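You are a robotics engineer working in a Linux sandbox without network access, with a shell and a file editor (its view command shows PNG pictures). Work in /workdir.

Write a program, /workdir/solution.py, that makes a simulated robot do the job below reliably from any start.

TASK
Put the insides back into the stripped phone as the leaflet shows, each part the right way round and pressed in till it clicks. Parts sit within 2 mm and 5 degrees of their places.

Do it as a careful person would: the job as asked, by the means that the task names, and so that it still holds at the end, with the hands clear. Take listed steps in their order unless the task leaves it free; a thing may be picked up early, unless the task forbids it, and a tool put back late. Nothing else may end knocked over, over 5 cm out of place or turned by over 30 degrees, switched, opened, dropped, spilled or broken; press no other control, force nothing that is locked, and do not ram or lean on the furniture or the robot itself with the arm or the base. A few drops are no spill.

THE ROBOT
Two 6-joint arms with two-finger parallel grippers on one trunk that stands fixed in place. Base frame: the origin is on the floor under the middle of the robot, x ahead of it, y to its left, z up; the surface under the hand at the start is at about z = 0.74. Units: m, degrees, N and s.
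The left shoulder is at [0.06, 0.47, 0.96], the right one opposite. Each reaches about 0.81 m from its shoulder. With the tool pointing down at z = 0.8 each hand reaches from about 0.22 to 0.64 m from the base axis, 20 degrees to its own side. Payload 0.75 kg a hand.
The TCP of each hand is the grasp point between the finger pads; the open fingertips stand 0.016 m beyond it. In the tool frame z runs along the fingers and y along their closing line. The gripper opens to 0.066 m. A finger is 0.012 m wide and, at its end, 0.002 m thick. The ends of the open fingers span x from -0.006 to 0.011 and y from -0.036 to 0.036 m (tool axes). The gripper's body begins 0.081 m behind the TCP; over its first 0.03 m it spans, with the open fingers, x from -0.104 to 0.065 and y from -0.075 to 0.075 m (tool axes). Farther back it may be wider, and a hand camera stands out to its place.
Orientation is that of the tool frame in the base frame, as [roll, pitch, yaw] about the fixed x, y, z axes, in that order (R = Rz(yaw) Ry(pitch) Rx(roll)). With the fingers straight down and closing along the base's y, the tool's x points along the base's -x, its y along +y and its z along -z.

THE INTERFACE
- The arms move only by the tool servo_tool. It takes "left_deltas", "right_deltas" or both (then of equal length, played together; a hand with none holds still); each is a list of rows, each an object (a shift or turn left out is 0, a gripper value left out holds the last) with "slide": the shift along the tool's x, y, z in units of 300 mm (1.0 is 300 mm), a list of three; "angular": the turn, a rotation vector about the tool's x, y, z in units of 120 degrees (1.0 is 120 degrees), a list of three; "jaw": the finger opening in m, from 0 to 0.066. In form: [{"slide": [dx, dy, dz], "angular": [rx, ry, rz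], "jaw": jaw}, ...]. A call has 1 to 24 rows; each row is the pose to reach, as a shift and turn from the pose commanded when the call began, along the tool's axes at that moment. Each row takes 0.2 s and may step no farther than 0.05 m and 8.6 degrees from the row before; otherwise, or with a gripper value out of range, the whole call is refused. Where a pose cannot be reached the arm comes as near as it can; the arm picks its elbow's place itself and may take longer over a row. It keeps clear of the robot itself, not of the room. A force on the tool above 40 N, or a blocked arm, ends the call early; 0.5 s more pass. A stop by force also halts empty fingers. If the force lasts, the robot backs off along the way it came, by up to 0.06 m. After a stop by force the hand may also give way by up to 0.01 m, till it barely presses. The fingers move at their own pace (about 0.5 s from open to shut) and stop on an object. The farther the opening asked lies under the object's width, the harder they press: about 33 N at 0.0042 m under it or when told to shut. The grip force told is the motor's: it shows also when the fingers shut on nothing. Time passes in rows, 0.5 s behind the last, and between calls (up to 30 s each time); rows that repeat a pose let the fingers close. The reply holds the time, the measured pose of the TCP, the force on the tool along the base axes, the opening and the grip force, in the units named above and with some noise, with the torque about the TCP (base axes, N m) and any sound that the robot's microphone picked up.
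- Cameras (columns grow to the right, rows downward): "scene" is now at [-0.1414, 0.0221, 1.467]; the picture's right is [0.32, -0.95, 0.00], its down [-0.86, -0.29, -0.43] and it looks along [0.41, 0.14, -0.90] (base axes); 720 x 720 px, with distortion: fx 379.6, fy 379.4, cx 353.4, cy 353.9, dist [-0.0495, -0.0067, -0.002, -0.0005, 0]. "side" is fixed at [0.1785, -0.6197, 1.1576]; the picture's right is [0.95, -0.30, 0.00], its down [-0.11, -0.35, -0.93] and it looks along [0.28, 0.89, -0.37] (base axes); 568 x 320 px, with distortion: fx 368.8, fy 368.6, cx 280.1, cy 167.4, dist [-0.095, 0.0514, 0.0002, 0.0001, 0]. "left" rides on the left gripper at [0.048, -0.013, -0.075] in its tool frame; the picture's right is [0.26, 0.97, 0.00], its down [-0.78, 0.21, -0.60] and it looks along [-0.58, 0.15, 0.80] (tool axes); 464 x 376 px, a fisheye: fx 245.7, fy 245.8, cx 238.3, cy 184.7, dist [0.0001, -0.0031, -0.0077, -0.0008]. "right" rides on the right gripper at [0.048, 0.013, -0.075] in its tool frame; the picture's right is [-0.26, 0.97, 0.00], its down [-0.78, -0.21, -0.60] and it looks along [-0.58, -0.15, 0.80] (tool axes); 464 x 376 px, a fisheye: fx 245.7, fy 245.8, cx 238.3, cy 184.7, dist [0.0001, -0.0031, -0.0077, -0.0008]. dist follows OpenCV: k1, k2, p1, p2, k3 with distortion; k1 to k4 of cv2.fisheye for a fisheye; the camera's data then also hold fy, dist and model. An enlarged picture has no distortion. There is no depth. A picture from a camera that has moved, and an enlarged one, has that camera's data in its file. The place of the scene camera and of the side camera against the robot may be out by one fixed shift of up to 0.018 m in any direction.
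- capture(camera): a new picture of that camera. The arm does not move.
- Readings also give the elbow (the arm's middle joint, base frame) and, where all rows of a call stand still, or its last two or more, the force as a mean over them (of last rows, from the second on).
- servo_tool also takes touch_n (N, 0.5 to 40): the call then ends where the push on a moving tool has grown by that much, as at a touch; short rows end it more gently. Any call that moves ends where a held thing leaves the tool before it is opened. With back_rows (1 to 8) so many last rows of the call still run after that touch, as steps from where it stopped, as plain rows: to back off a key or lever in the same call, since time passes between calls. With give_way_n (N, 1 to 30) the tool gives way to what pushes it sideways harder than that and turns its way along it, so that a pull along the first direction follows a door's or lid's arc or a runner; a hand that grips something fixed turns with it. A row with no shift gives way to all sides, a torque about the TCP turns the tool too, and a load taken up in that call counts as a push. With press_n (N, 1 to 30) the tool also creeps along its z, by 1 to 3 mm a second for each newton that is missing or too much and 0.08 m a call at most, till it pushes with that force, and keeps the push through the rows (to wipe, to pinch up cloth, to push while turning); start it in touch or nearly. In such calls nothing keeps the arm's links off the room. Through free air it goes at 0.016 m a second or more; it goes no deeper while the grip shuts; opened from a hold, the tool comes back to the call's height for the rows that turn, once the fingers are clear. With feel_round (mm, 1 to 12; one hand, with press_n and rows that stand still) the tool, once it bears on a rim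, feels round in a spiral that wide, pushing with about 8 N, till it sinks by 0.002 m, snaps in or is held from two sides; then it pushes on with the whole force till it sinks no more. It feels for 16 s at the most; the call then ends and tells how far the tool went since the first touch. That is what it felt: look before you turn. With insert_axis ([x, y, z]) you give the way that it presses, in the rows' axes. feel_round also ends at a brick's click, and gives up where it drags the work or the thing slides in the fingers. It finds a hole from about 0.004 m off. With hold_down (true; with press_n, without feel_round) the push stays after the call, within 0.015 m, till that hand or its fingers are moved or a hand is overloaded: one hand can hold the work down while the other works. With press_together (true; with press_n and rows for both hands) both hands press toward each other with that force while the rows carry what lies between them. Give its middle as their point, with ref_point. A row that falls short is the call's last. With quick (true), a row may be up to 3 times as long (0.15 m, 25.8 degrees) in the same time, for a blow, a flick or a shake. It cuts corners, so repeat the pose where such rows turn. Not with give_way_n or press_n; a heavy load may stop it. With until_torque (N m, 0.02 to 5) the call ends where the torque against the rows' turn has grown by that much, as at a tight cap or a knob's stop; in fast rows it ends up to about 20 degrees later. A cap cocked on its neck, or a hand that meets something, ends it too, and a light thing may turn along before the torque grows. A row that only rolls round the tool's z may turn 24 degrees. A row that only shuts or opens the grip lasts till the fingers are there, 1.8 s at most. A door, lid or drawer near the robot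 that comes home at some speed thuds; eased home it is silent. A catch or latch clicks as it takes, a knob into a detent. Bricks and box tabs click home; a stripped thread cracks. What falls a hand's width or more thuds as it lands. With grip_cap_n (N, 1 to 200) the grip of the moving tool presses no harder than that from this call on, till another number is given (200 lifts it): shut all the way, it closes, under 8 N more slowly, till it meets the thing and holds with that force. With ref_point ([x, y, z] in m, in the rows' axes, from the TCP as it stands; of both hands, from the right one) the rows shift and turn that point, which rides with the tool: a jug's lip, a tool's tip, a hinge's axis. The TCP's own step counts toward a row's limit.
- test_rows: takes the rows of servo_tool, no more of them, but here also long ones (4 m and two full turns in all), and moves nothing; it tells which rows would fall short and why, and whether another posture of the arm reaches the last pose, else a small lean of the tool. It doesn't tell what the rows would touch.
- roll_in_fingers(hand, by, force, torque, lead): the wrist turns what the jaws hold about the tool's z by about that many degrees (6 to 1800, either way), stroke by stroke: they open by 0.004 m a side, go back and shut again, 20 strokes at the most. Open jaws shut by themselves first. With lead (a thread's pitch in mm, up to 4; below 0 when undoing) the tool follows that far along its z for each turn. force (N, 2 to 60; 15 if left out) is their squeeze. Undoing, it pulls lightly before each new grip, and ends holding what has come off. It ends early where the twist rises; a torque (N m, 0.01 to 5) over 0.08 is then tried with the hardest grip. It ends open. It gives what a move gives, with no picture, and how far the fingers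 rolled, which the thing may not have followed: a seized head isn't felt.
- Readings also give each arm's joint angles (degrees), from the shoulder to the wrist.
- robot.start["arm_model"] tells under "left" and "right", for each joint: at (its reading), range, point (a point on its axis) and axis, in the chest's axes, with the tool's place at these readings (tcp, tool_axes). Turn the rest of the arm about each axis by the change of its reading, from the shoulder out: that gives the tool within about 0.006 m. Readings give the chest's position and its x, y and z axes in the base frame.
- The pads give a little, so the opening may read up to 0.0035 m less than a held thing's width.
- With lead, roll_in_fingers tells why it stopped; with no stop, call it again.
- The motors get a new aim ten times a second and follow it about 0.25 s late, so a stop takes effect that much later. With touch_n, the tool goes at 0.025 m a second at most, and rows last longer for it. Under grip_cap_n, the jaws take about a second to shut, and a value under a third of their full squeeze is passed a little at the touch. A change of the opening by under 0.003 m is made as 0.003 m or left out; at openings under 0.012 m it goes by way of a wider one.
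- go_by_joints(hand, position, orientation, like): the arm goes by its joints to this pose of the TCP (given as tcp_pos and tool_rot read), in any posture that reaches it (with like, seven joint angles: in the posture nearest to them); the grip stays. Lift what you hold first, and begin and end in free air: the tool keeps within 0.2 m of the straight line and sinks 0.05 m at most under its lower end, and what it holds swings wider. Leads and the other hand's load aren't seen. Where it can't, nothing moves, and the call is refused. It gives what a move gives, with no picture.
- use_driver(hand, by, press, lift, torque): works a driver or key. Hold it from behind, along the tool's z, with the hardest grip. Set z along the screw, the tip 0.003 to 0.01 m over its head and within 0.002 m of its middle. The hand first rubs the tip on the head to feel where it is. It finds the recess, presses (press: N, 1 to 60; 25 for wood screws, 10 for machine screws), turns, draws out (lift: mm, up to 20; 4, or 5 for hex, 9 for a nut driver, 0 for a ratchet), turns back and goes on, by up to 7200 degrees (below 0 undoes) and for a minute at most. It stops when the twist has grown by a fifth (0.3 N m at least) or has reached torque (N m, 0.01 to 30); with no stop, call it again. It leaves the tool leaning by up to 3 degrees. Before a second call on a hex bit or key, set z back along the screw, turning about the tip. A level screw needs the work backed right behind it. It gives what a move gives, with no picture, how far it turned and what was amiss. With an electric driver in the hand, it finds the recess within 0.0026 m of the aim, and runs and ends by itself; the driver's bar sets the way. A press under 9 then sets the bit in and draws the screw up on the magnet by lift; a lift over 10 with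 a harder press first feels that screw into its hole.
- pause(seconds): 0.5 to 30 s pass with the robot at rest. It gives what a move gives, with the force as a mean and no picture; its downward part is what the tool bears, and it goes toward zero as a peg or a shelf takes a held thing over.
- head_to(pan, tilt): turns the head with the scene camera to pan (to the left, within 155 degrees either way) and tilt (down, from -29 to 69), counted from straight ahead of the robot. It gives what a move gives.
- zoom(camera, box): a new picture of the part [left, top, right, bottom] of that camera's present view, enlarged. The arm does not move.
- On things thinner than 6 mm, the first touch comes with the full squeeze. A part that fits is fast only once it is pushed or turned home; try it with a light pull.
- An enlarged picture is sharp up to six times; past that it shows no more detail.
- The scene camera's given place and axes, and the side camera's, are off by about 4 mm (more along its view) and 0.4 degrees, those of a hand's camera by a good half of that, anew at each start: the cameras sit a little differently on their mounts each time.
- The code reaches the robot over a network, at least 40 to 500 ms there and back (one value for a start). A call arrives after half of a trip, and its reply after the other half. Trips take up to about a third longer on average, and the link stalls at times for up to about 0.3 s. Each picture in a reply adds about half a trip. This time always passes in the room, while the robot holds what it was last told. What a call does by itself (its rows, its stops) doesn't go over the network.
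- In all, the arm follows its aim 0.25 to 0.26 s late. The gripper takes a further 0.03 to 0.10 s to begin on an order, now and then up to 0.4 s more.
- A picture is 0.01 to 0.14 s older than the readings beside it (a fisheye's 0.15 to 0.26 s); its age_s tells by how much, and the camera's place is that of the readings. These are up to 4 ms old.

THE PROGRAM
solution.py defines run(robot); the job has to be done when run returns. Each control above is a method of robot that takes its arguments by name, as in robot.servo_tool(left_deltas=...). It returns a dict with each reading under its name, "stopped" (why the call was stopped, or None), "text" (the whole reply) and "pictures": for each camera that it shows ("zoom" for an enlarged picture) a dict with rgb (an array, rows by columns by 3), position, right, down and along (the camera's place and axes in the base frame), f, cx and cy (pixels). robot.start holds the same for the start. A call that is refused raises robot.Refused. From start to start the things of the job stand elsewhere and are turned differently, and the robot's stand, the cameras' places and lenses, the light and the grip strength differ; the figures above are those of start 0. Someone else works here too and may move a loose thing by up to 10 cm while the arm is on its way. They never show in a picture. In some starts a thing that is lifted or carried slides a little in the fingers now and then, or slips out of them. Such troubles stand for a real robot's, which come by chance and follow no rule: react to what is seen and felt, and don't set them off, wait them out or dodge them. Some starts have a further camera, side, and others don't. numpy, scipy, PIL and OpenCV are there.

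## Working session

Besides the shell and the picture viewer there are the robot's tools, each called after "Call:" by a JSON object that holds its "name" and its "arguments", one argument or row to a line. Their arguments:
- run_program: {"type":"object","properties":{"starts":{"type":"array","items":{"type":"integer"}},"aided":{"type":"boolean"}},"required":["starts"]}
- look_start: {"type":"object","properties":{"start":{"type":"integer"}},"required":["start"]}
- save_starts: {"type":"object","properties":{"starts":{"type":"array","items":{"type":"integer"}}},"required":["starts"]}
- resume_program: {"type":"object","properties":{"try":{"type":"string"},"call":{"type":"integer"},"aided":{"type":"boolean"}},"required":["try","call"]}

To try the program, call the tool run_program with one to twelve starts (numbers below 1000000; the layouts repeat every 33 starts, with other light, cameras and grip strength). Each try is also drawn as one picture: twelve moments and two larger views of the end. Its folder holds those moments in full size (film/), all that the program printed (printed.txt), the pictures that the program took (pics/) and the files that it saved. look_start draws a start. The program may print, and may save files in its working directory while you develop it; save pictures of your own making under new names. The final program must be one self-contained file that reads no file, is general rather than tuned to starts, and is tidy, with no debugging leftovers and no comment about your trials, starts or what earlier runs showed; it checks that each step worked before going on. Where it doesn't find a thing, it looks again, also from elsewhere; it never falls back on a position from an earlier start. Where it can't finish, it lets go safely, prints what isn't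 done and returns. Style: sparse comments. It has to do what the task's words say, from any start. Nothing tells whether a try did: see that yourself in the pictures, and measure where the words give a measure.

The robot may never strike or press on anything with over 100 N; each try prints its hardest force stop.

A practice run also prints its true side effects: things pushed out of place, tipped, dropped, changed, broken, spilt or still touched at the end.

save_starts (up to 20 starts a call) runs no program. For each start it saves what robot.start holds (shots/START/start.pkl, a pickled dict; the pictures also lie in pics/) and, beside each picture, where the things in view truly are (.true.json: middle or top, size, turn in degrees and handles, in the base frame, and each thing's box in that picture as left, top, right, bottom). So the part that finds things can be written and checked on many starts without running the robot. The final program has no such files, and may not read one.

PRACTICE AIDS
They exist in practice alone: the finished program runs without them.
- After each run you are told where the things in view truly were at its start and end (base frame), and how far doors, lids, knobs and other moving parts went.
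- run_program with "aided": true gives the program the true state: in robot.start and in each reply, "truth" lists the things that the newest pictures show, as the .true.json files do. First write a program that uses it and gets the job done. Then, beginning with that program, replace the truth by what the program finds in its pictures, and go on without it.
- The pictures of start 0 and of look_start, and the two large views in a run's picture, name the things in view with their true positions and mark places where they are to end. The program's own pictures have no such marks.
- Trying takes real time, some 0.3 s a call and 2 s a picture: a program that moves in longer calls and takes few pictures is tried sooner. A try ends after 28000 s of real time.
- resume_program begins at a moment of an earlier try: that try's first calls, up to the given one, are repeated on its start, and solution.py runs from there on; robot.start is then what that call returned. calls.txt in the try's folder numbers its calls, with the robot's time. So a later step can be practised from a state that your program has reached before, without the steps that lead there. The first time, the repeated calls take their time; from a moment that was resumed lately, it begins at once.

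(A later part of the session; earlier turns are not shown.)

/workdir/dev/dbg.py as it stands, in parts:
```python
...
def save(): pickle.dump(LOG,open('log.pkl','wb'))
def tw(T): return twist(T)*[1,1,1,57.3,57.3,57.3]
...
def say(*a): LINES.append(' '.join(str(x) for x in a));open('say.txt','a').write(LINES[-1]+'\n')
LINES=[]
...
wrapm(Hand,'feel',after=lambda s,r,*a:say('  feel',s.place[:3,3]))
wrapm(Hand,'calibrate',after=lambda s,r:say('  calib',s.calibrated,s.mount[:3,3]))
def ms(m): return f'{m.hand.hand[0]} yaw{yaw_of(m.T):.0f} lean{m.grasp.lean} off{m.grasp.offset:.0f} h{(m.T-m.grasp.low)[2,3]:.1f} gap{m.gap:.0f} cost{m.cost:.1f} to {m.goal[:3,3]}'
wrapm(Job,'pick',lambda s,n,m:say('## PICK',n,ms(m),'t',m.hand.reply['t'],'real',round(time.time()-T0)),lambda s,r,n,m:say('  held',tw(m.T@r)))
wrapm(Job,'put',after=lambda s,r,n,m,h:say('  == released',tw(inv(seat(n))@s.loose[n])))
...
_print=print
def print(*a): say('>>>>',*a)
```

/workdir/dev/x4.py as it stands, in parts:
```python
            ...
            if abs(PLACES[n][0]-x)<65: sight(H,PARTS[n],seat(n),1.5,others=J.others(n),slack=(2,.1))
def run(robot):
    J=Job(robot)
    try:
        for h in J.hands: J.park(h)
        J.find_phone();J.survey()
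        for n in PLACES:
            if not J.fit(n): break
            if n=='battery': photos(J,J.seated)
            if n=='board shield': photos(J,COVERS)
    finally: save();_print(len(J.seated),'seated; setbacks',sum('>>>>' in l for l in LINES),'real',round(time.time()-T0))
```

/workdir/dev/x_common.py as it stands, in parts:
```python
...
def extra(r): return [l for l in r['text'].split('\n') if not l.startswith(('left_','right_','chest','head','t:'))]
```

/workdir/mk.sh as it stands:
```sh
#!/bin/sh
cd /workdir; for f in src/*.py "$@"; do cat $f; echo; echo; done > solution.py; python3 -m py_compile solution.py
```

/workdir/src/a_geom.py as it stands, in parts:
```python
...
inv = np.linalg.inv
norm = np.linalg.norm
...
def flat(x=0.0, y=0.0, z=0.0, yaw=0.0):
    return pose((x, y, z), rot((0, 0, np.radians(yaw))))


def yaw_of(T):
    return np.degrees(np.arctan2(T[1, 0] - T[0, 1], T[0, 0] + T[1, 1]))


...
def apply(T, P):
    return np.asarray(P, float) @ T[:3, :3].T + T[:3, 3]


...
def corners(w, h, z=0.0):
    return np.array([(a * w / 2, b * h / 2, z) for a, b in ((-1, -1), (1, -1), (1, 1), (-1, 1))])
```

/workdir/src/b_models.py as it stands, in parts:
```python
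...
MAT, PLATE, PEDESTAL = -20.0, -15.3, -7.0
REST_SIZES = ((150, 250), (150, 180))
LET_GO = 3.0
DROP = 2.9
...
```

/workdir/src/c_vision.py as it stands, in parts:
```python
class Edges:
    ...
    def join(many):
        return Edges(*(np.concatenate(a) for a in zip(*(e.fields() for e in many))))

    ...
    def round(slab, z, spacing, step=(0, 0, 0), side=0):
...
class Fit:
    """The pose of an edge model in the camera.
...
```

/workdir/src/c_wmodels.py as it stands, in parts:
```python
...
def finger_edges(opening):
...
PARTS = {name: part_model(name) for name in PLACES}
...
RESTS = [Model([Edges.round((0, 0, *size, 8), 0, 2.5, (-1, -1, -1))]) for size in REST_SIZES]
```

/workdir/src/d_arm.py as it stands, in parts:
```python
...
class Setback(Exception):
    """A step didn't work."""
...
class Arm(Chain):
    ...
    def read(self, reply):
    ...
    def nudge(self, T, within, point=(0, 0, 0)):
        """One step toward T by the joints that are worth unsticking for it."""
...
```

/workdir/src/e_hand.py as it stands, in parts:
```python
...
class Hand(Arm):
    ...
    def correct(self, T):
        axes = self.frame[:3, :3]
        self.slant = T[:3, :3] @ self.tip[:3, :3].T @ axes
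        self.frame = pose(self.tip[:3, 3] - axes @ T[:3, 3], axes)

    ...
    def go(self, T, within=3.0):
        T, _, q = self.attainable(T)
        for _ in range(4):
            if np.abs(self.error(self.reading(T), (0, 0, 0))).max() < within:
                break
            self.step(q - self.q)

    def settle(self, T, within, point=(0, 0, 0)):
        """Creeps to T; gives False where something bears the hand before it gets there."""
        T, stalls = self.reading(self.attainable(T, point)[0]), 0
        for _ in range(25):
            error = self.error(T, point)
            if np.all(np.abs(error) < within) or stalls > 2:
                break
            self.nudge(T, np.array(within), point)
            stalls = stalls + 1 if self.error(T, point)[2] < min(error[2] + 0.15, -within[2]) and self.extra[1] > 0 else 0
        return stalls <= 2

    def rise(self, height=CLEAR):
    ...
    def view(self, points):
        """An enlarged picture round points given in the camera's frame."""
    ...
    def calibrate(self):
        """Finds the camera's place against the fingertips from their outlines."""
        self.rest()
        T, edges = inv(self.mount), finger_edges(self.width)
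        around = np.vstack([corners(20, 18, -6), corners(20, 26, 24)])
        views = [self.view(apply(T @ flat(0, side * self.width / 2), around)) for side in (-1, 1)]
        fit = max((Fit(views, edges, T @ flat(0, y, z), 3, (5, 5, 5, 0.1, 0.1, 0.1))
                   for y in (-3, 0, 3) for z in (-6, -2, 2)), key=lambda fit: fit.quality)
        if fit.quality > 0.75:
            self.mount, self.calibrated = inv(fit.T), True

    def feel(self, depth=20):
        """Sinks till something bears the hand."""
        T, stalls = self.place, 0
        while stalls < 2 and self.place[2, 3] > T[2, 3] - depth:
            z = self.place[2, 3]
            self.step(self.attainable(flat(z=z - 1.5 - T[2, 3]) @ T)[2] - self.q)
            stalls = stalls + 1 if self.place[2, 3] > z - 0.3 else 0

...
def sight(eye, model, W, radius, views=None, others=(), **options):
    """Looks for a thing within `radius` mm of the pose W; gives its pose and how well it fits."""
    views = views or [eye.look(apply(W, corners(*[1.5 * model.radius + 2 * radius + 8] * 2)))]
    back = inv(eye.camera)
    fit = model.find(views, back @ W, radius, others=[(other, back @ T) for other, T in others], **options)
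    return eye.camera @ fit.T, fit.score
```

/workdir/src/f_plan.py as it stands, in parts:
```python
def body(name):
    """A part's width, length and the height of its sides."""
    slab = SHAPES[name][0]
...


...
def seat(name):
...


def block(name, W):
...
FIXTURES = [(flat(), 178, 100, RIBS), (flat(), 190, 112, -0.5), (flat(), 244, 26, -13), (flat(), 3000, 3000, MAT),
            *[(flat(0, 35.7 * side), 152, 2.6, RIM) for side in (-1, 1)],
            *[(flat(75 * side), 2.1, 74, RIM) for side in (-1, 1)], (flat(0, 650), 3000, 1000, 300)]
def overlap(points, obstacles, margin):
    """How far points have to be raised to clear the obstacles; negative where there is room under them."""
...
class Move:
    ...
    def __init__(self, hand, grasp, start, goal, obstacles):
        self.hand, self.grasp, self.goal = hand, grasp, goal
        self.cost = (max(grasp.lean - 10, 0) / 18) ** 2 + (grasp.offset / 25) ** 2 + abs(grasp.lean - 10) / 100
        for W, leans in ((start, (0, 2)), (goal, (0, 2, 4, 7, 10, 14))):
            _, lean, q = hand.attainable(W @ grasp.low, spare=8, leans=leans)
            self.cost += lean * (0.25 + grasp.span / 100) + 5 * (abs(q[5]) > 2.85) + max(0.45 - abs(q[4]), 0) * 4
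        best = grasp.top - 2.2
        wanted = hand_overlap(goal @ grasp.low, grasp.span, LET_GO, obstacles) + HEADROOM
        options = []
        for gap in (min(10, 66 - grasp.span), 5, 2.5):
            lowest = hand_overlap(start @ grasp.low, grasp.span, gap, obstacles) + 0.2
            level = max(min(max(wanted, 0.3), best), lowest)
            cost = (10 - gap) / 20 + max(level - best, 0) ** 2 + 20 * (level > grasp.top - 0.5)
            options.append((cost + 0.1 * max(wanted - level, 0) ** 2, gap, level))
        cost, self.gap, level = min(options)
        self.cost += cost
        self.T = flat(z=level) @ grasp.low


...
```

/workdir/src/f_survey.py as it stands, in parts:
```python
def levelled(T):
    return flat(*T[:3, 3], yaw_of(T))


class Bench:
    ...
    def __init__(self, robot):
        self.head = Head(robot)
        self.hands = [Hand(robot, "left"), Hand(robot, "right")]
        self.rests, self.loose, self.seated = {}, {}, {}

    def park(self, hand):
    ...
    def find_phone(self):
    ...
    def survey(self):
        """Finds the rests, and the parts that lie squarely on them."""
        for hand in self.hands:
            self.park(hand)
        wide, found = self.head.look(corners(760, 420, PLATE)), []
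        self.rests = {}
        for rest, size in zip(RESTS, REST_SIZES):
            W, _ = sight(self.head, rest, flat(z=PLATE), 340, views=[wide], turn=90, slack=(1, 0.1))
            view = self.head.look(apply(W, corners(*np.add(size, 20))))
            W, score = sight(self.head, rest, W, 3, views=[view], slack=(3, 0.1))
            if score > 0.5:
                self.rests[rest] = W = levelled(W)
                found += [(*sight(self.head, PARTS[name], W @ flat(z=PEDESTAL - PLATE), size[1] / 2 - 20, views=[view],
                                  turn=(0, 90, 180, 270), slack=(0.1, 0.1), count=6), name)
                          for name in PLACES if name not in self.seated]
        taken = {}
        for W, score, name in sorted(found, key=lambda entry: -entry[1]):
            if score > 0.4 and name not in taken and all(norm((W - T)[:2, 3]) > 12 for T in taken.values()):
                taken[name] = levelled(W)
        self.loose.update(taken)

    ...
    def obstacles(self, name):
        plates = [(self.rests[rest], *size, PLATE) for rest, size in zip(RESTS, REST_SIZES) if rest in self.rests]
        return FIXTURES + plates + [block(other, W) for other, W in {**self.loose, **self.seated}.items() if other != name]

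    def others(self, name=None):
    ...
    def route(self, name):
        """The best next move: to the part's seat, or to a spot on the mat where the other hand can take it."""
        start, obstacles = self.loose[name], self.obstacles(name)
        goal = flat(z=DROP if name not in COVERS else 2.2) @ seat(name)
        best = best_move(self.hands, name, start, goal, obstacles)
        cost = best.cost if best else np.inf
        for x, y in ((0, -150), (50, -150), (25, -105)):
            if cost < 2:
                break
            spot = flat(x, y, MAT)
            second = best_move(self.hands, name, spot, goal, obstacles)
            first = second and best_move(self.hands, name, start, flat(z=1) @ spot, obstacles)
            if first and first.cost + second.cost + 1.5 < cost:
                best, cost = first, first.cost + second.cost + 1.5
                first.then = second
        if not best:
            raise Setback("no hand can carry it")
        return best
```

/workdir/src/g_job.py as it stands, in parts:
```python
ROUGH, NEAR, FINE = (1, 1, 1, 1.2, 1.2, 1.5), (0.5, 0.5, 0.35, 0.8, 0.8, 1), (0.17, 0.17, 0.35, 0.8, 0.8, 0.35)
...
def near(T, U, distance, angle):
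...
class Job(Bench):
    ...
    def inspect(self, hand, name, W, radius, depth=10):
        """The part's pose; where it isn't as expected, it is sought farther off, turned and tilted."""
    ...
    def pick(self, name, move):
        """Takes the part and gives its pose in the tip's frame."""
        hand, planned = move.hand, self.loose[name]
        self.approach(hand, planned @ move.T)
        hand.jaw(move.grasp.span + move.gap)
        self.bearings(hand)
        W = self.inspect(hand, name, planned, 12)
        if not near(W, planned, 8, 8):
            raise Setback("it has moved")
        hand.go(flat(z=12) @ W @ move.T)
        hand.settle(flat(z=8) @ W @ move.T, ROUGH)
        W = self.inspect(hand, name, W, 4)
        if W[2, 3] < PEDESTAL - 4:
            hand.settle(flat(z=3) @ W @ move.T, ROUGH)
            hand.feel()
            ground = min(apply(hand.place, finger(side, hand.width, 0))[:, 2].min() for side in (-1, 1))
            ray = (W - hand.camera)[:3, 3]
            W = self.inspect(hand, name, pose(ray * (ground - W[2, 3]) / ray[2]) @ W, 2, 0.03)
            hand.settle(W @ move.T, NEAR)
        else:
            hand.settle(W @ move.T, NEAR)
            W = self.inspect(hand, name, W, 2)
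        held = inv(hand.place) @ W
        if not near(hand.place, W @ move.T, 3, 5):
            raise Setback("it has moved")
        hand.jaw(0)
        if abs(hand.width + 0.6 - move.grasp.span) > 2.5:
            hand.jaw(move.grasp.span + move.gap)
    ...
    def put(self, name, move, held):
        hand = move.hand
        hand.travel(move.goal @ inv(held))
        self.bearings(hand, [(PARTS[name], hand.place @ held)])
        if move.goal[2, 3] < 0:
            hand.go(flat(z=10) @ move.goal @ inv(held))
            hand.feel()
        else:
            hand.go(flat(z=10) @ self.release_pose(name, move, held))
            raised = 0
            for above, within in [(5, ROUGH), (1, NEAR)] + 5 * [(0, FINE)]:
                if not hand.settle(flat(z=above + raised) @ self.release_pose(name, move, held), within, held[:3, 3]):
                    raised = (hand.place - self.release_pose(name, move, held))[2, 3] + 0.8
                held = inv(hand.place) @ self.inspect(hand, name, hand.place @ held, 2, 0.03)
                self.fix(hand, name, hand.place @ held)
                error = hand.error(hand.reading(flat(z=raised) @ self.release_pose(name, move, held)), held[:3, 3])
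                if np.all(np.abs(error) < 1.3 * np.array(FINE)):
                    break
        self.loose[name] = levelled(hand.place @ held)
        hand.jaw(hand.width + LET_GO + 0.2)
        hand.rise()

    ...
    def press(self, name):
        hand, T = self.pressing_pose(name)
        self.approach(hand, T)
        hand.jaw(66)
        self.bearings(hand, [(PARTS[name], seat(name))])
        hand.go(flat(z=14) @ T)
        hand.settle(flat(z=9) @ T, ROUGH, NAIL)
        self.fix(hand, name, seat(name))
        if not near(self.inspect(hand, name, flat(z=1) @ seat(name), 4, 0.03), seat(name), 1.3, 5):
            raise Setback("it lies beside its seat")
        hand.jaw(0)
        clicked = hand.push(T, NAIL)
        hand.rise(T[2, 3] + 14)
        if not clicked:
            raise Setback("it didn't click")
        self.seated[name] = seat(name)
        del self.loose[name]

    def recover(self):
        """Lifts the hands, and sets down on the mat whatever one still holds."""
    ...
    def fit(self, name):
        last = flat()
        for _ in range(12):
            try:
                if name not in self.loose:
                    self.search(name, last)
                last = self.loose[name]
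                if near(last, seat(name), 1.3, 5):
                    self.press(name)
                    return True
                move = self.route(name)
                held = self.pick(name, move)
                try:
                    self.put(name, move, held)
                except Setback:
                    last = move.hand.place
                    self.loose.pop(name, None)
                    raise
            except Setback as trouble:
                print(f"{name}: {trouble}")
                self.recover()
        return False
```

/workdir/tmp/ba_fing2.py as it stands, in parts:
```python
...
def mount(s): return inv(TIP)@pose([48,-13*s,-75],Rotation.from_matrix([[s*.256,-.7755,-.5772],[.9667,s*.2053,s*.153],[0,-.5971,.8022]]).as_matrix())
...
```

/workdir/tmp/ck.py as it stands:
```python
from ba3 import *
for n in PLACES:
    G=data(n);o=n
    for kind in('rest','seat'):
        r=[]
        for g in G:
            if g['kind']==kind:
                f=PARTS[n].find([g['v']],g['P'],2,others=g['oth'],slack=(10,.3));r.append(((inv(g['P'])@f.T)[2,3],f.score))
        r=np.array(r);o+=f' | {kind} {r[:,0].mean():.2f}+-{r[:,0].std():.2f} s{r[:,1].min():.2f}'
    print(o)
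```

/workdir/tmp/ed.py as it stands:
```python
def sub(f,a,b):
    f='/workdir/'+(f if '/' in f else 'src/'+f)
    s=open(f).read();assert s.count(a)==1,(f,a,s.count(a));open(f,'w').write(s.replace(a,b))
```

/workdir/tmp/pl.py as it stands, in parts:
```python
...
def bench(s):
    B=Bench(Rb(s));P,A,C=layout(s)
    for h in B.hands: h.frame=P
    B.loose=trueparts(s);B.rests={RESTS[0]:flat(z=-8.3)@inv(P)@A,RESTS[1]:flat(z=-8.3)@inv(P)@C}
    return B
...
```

```bash
cd /workdir/tmp && python3 - <<'EOF'
from ed import sub
sub('e_hand.py','''        for _ in range(25):
            error = self.error(T, point)
            if np.all(np.abs(error) < within) or stalls > 2:
                break
            self.nudge(T, np.array(within), point)
            stalls = stalls + 1 if self.error(T, point)[2] < min(error[2] + 0.15, -within[2]) and self.extra[1] > 0 else 0
        return stalls <= 2
''','''        for _ in range(28):
            error = self.error(T, point)
            if np.any(np.abs(error) > within) and stalls <= 2:
                self.nudge(T, np.array(within), point)
                high = self.error(T, point)[2] < min(error[2] + 0.15, -within[2])
                stalls = stalls + 1 if high and self.extra[1] > 0 else 0
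            elif not self.still:
                self.rest()
        self.rest()
        return stalls <= 2
''')
sub('e_hand.py','''        """Finds the camera's place against the fingertips from their outlines."""
        self.rest()
        T, edges = inv(self.mount), finger_edges(self.width)
        around = np.vstack([corners(20, 18, -6), corners(20, 26, 24)])
        views = [self.view(apply(T @ flat(0, side * self.width / 2), around)) for side in (-1, 1)]
        fit = max((Fit(views, edges, T @ flat(0, y, z), 3, (5, 5, 5, 0.1, 0.1, 0.1))
                   for y in (-3, 0, 3) for z in (-6, -2, 2)), key=lambda fit: fit.quality)
        if fit.quality > 0.75:
            self.mount, self.calibrated = inv(fit.T), True
''','''        """Finds the camera's place against the fingertips from their outlines, before several backgrounds."""
        T, here, views, widths = inv(self.mount), self.place, [], []
        around = np.vstack([corners(20, 18, -6), corners(20, 26, 24)])
        for x, y in ((0, 0), (-35, 0), (0, -35), (35, 0)):
            self.go(flat(x, y) @ here)
            self.rest()
            views += [self.view(apply(T @ flat(0, side * self.width / 2), around)) for side in (-1, 1)]
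            widths.append(self.width)
        fit = max((Fit(views, finger_edges(np.mean(widths)), T @ flat(x, y, z), 3, (5, 5, 5, 0.1, 0.1, 0.1))
                   for x in (-2, 2) for y in (-2, 2) for z in (-6, -1, 4)), key=lambda fit: fit.quality)
        if fit.quality < 0.55:
            raise Setback("the fingertips aren't to be seen")
        self.mount, self.calibrated = inv(fit.T), True
        return fit.quality
''')
sub('f_survey.py','''        self.rests, self.loose, self.seated = {}, {}, {}
''','''        self.rests, self.loose, self.seated, self.pedestals = {}, {}, {}, {}
''')
sub('f_survey.py','''                self.rests[rest] = W = levelled(W)
                found += [(*sight(self.head, PARTS[name], W @ flat(z=PEDESTAL - PLATE), size[1] / 2 - 20, views=[view],
                                  turn=(0, 90, 180, 270), slack=(0.1, 0.1), count=6), name)
                          for name in PLACES if name not in self.seated]
        taken = {}
        for W, score, name in sorted(found, key=lambda entry: -entry[1]):
            if score > 0.4 and name not in taken and all(norm((W - T)[:2, 3]) > 12 for T in taken.values()):
                taken[name] = levelled(W)
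''','''                self.rests[rest] = levelled(W, PLATE)
                found += [(*sight(self.head, PARTS[name], W @ flat(z=PEDESTAL - PLATE), size[1] / 2 - 20, views=[view],
                                  turn=(0, 90, 180, 270), slack=(0.1, 0.1), count=6), name, rest)
                          for name in PLACES if name not in self.seated]
        taken = {}
        for W, score, name, rest in sorted(found, key=lambda entry: -entry[1]):
            if score > 0.5 and name not in taken and all(norm((W - T)[:2, 3]) > 12 for T in taken.values()):
                taken[name] = levelled(W, PEDESTAL)
                self.pedestals.setdefault(name, (rest, inv(self.rests[rest]) @ taken[name]))
''')
sub('f_survey.py','''def levelled(T):
    return flat(*T[:3, 3], yaw_of(T))
''','''SPOTS = [flat(x, y, MAT) for x, y in ((25, -105), (0, -150), (50, -150), (-30, -100), (80, -100))]


def levelled(T, z=None):
    return flat(*T[:2, 3], T[2, 3] if z is None else z, yaw_of(T))
''')
sub('f_survey.py','''        plates = [(self.rests[rest], *size, PLATE) for rest, size in zip(RESTS, REST_SIZES) if rest in self.rests]
        return FIXTURES + plates + [block(other, W) for other, W in {**self.loose, **self.seated}.items() if other != name]
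''','''        deck = inv(self.head.frame) @ flat(z=DECK[2])
        return [*FIXTURES, (deck, *DECK[:2], deck[2, 3]),
                *[(self.rests[rest], *size, PLATE) for rest, size in zip(RESTS, REST_SIZES) if rest in self.rests],
                *[(self.rests[rest] @ T, *np.multiply(body(other)[:2], 0.6), PEDESTAL)
                  for other, (rest, T) in self.pedestals.items() if rest in self.rests],
                *[block(other, W) for other, W in {**self.loose, **self.seated}.items() if other != name]]

    def on_mat(self, name, W, margin=0):
        """Whether there is nothing but the mat under a part at W."""
        points = np.mgrid[-4:5, -4:5, :1].reshape(3, -1).T / 8 * body(name)
        return overlap(apply(levelled(W, MAT), points), self.obstacles(name), margin) < 1
''')
sub('f_survey.py','''        for x, y in ((0, -150), (50, -150), (25, -105)):
            if cost < 2:
                break
            spot = flat(x, y, MAT)
''','''        for spot in SPOTS:
            if cost < 2 or not self.on_mat(name, spot, 12):
                continue
''')
sub('b_models.py','LET_GO = 3.0','DECK = (380, 1500, 838)  # the plate that bears the arms, in the base frame\nLET_GO = 3.0')
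sub('f_plan.py','''        cost, self.gap, level = min(options)
        self.cost += cost
''','''        cost, self.gap, level = min(options)
        self.cost += cost + (level > best) * grasp.span / 60
''')
sub('g_job.py','''        W = self.inspect(hand, name, planned, 12)
        if not near(W, planned, 8, 8):
            raise Setback("it has moved")
''','''        W = self.inspect(hand, name, planned, 12)
        if self.on_mat(name, W):
            lift = flat(z=MAT - W[2, 3])
            hand.correct(lift @ hand.place)
            W = self.loose[name] = lift @ W
        if not near(W, planned, 8 if W[2, 3] < -3 else 1, 8) or abs(W[2, 3] - planned[2, 3]) > 1.5:
            raise Setback("it isn't where it was thought to be")
''')
sub('g_job.py','''            hand.settle(flat(z=3) @ W @ move.T, ROUGH)
            hand.feel()
''','''            tilt = min(20 / move.grasp.span, 0.8)
            hand.settle(flat(z=3) @ W @ move.T, (1, 1, 1, tilt, tilt, 1))
            hand.feel()
''')
sub('g_job.py','''2, 0.03)
            hand.settle(W @ move.T, NEAR)
''','''2, 0.03)
            hand.settle(W @ move.T, (1, 1, 0.3, 0.8, 0.8, 1.5))
''')
sub('g_job.py','''        self.loose[name] = levelled(hand.place @ held)
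''','''        self.loose[name] = levelled(hand.place @ held, MAT if move.goal[2, 3] < 0 else seat(name)[2, 3] + 1)
''')
sub('g_job.py','''4, 0.03), seat(name), 1.3, 5):''','''4, 0.03), seat(name), 1.3, 4):''')
sub('g_job.py','''if near(last, seat(name), 1.3, 5):''','''if near(last, seat(name), 1.3, 4):''')
sub('g_job.py','for _ in range(12):','for _ in range(16):')
s=open('/workdir/src/g_job.py').read()
s+='''


def run(robot):
    job = Job(robot)
    try:
        for hand in job.hands:
            job.park(hand)
        job.find_phone()
        job.survey()
        for name in PLACES:
            if not job.fit(name):
                break
        for hand in job.hands:
            job.park(hand)
    except Setback as trouble:
        print(trouble)
        job.recover()
    missing = [name for name in PLACES if name not in job.seated]
    print(f"Not fitted: {', '.join(missing)}." if missing else "All parts have clicked in.")
'''
open('/workdir/src/g_job.py','w').write(s.replace('False\n\n\n\ndef run','False\n\n\ndef run'))
sub('dev/dbg.py',"say('  calib',s.calibrated,s.mount[:3,3])","say('  calib',round(r,2),s.mount[:3,3])")
sub('dev/dbg.py',"lambda s,r,n,m:say('  held',tw(m.T@r))","lambda s,r,n,m:say('  held',tw(m.T@r),'call',CALLS[0])")
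open('/workdir/dev/x5.py','w').write('''_run=run
CALLS=[0]
class Counting:
    def __init__(s,r): s.r=r;s.start=r.start;s.Refused=r.Refused
    def __getattr__(s,n):
        def f(**k):
            CALLS[0]+=1;return getattr(s.r,n)(**k)
        return f
def run(robot):
    try: _run(Counting(robot))
    finally: save();_print(LINES[-1][:90],'setbacks',sum('>>>>' in l for l in LINES)-1,'real',round(time.time()-T0))
''')
EOF
cd /workdir && ./mk.sh dev/dbg.py dev/x5.py && cd tmp && python3 - <<'EOF'
from ed import sub
sub('tmp/pl.py',"for h in B.hands: h.frame=P","for h in (*B.hands,B.head): h.frame=P")
EOF
python3 pl.py 0 17 1 7 25 32 11
```

```text
0 2  mabo:l90/10/0=0.0 chbo:l180/15/0=0.2 frca:l0/10/0=0.0 eaea:l0/10/0=0.0 maca:l0/10/0=0.0 wica:l0/10/0=0.0 zoca:l0/10/0=0.0 vimo:l90/15/0=0.1>l-90/10/0=0.0 lolo:l-90/5/0=0.1 baba:r0/15/0=0.2>l0/10/0=0.1 chco:l-90/10/0=0.0 spco:l180/25/6=0.9 bosh:l-90/10/0=0.0
17 2  mabo:l90/10/0=0.0 chbo:l180/10/0=0.0 frca:l0/10/0=0.0 eaea:l0/10/0=0.0 maca:l180/10/0=0.0 wica:l0/10/0=0.0 zoca:l0/10/0=0.0 vimo:r0/10/0=0.1 lolo:l90/10/0=0.0 baba:r0/15/0=0.2 chco:l-90/10/0=0.0 spco:r-90/0/0=0.1 bosh:l-90/10/0=0.0
1 1  mabo:l-90/10/0=0.0 chbo:r0/15/0=0.1 frca:l180/10/0=0.0 eaea:l-90/10/0=0.0 maca:l-90/15/0=0.1 wica:l-90/20/0=1.1 zoca:l-90/25/0=1.2 vimo:r-90/25/0=0.9 lolo:r-90/15/0=0.1 baba:r0/30/0=1.5 chco:l-90/25/8=1.0 spco:r0/15/0=0.1 bosh:l-90/15/0=0.1
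7 5  mabo:l-90/10/0=0.0 chbo:r0/40/0=4.8>l-90/20/10=1.7 frca:l0/10/0=0.0 eaea:l0/10/0=0.0 maca:l180/10/0=0.0 wica:l180/10/0=0.0 zoca:l180/10/0=0.0 vimo:l180/40/0=4.2 lolo:l-90/20/0=0.4 baba:r0/25/0=0.9>l180/10/0=0.1 chco:l180/10/0=0.0 spco:r0/25/0=0.9>l-90/20/0=1.6 bosh:l-90/10/0=0.0
25 4  mabo:l-90/10/0=0.0 chbo:r0/30/0=1.5 frca:l0/10/0=0.0 eaea:l180/10/0=0.0 maca:l180/10/0=0.0 wica:l180/15/0=0.1 zoca:l-90/10/2=0.3 vimo:r0/10/0=0.0>l-90/35/0=2.2 lolo:r0/30/0=1.7 baba:r0/10/0=0.1>l-90/15/0=0.4 chco:l-90/15/0=0.1 spco:r0/30/0=1.4 bosh:l-90/10/0=0.0
32 6  mabo:l-90/10/0=0.0 chbo:r-90/25/20=5.0 frca:l180/10/0=0.0 eaea:l180/10/0=0.0 maca:l-90/10/0=0.0 wica:l180/15/0=0.1 zoca:l-90/15/0=0.5 vimo:r0/10/0=0.0>l-90/35/6=3.0 lolo:l180/30/0=1.7 baba:r0/10/0=0.1>l-90/15/10=0.6 chco:l-90/15/8=0.2 spco:r0/10/0=0.1>l-90/30/20=3.3 bosh:l-90/10/0=0.0
11 8  mabo:l-90/10/0=0.0 chbo:r-90/15/0=0.2>l-90/25/20=2.6 frca:l0/10/0=0.0 eaea:l180/10/0=0.0 maca:l180/10/0=0.0 wica:l180/10/0=0.0 zoca:l-90/10/0=0.3 vimo:r0/10/0=0.0>l-90/35/3=2.2 lolo:r0/10/0=0.0>l-90/20/6=0.5 baba:r0/10/0=0.1>l180/15/0=0.2 chco:l-90/10/8=5.1 spco:r0/10/0=0.1>l-90/25/10=2.2 bosh:l-90/10/0=0.0
```

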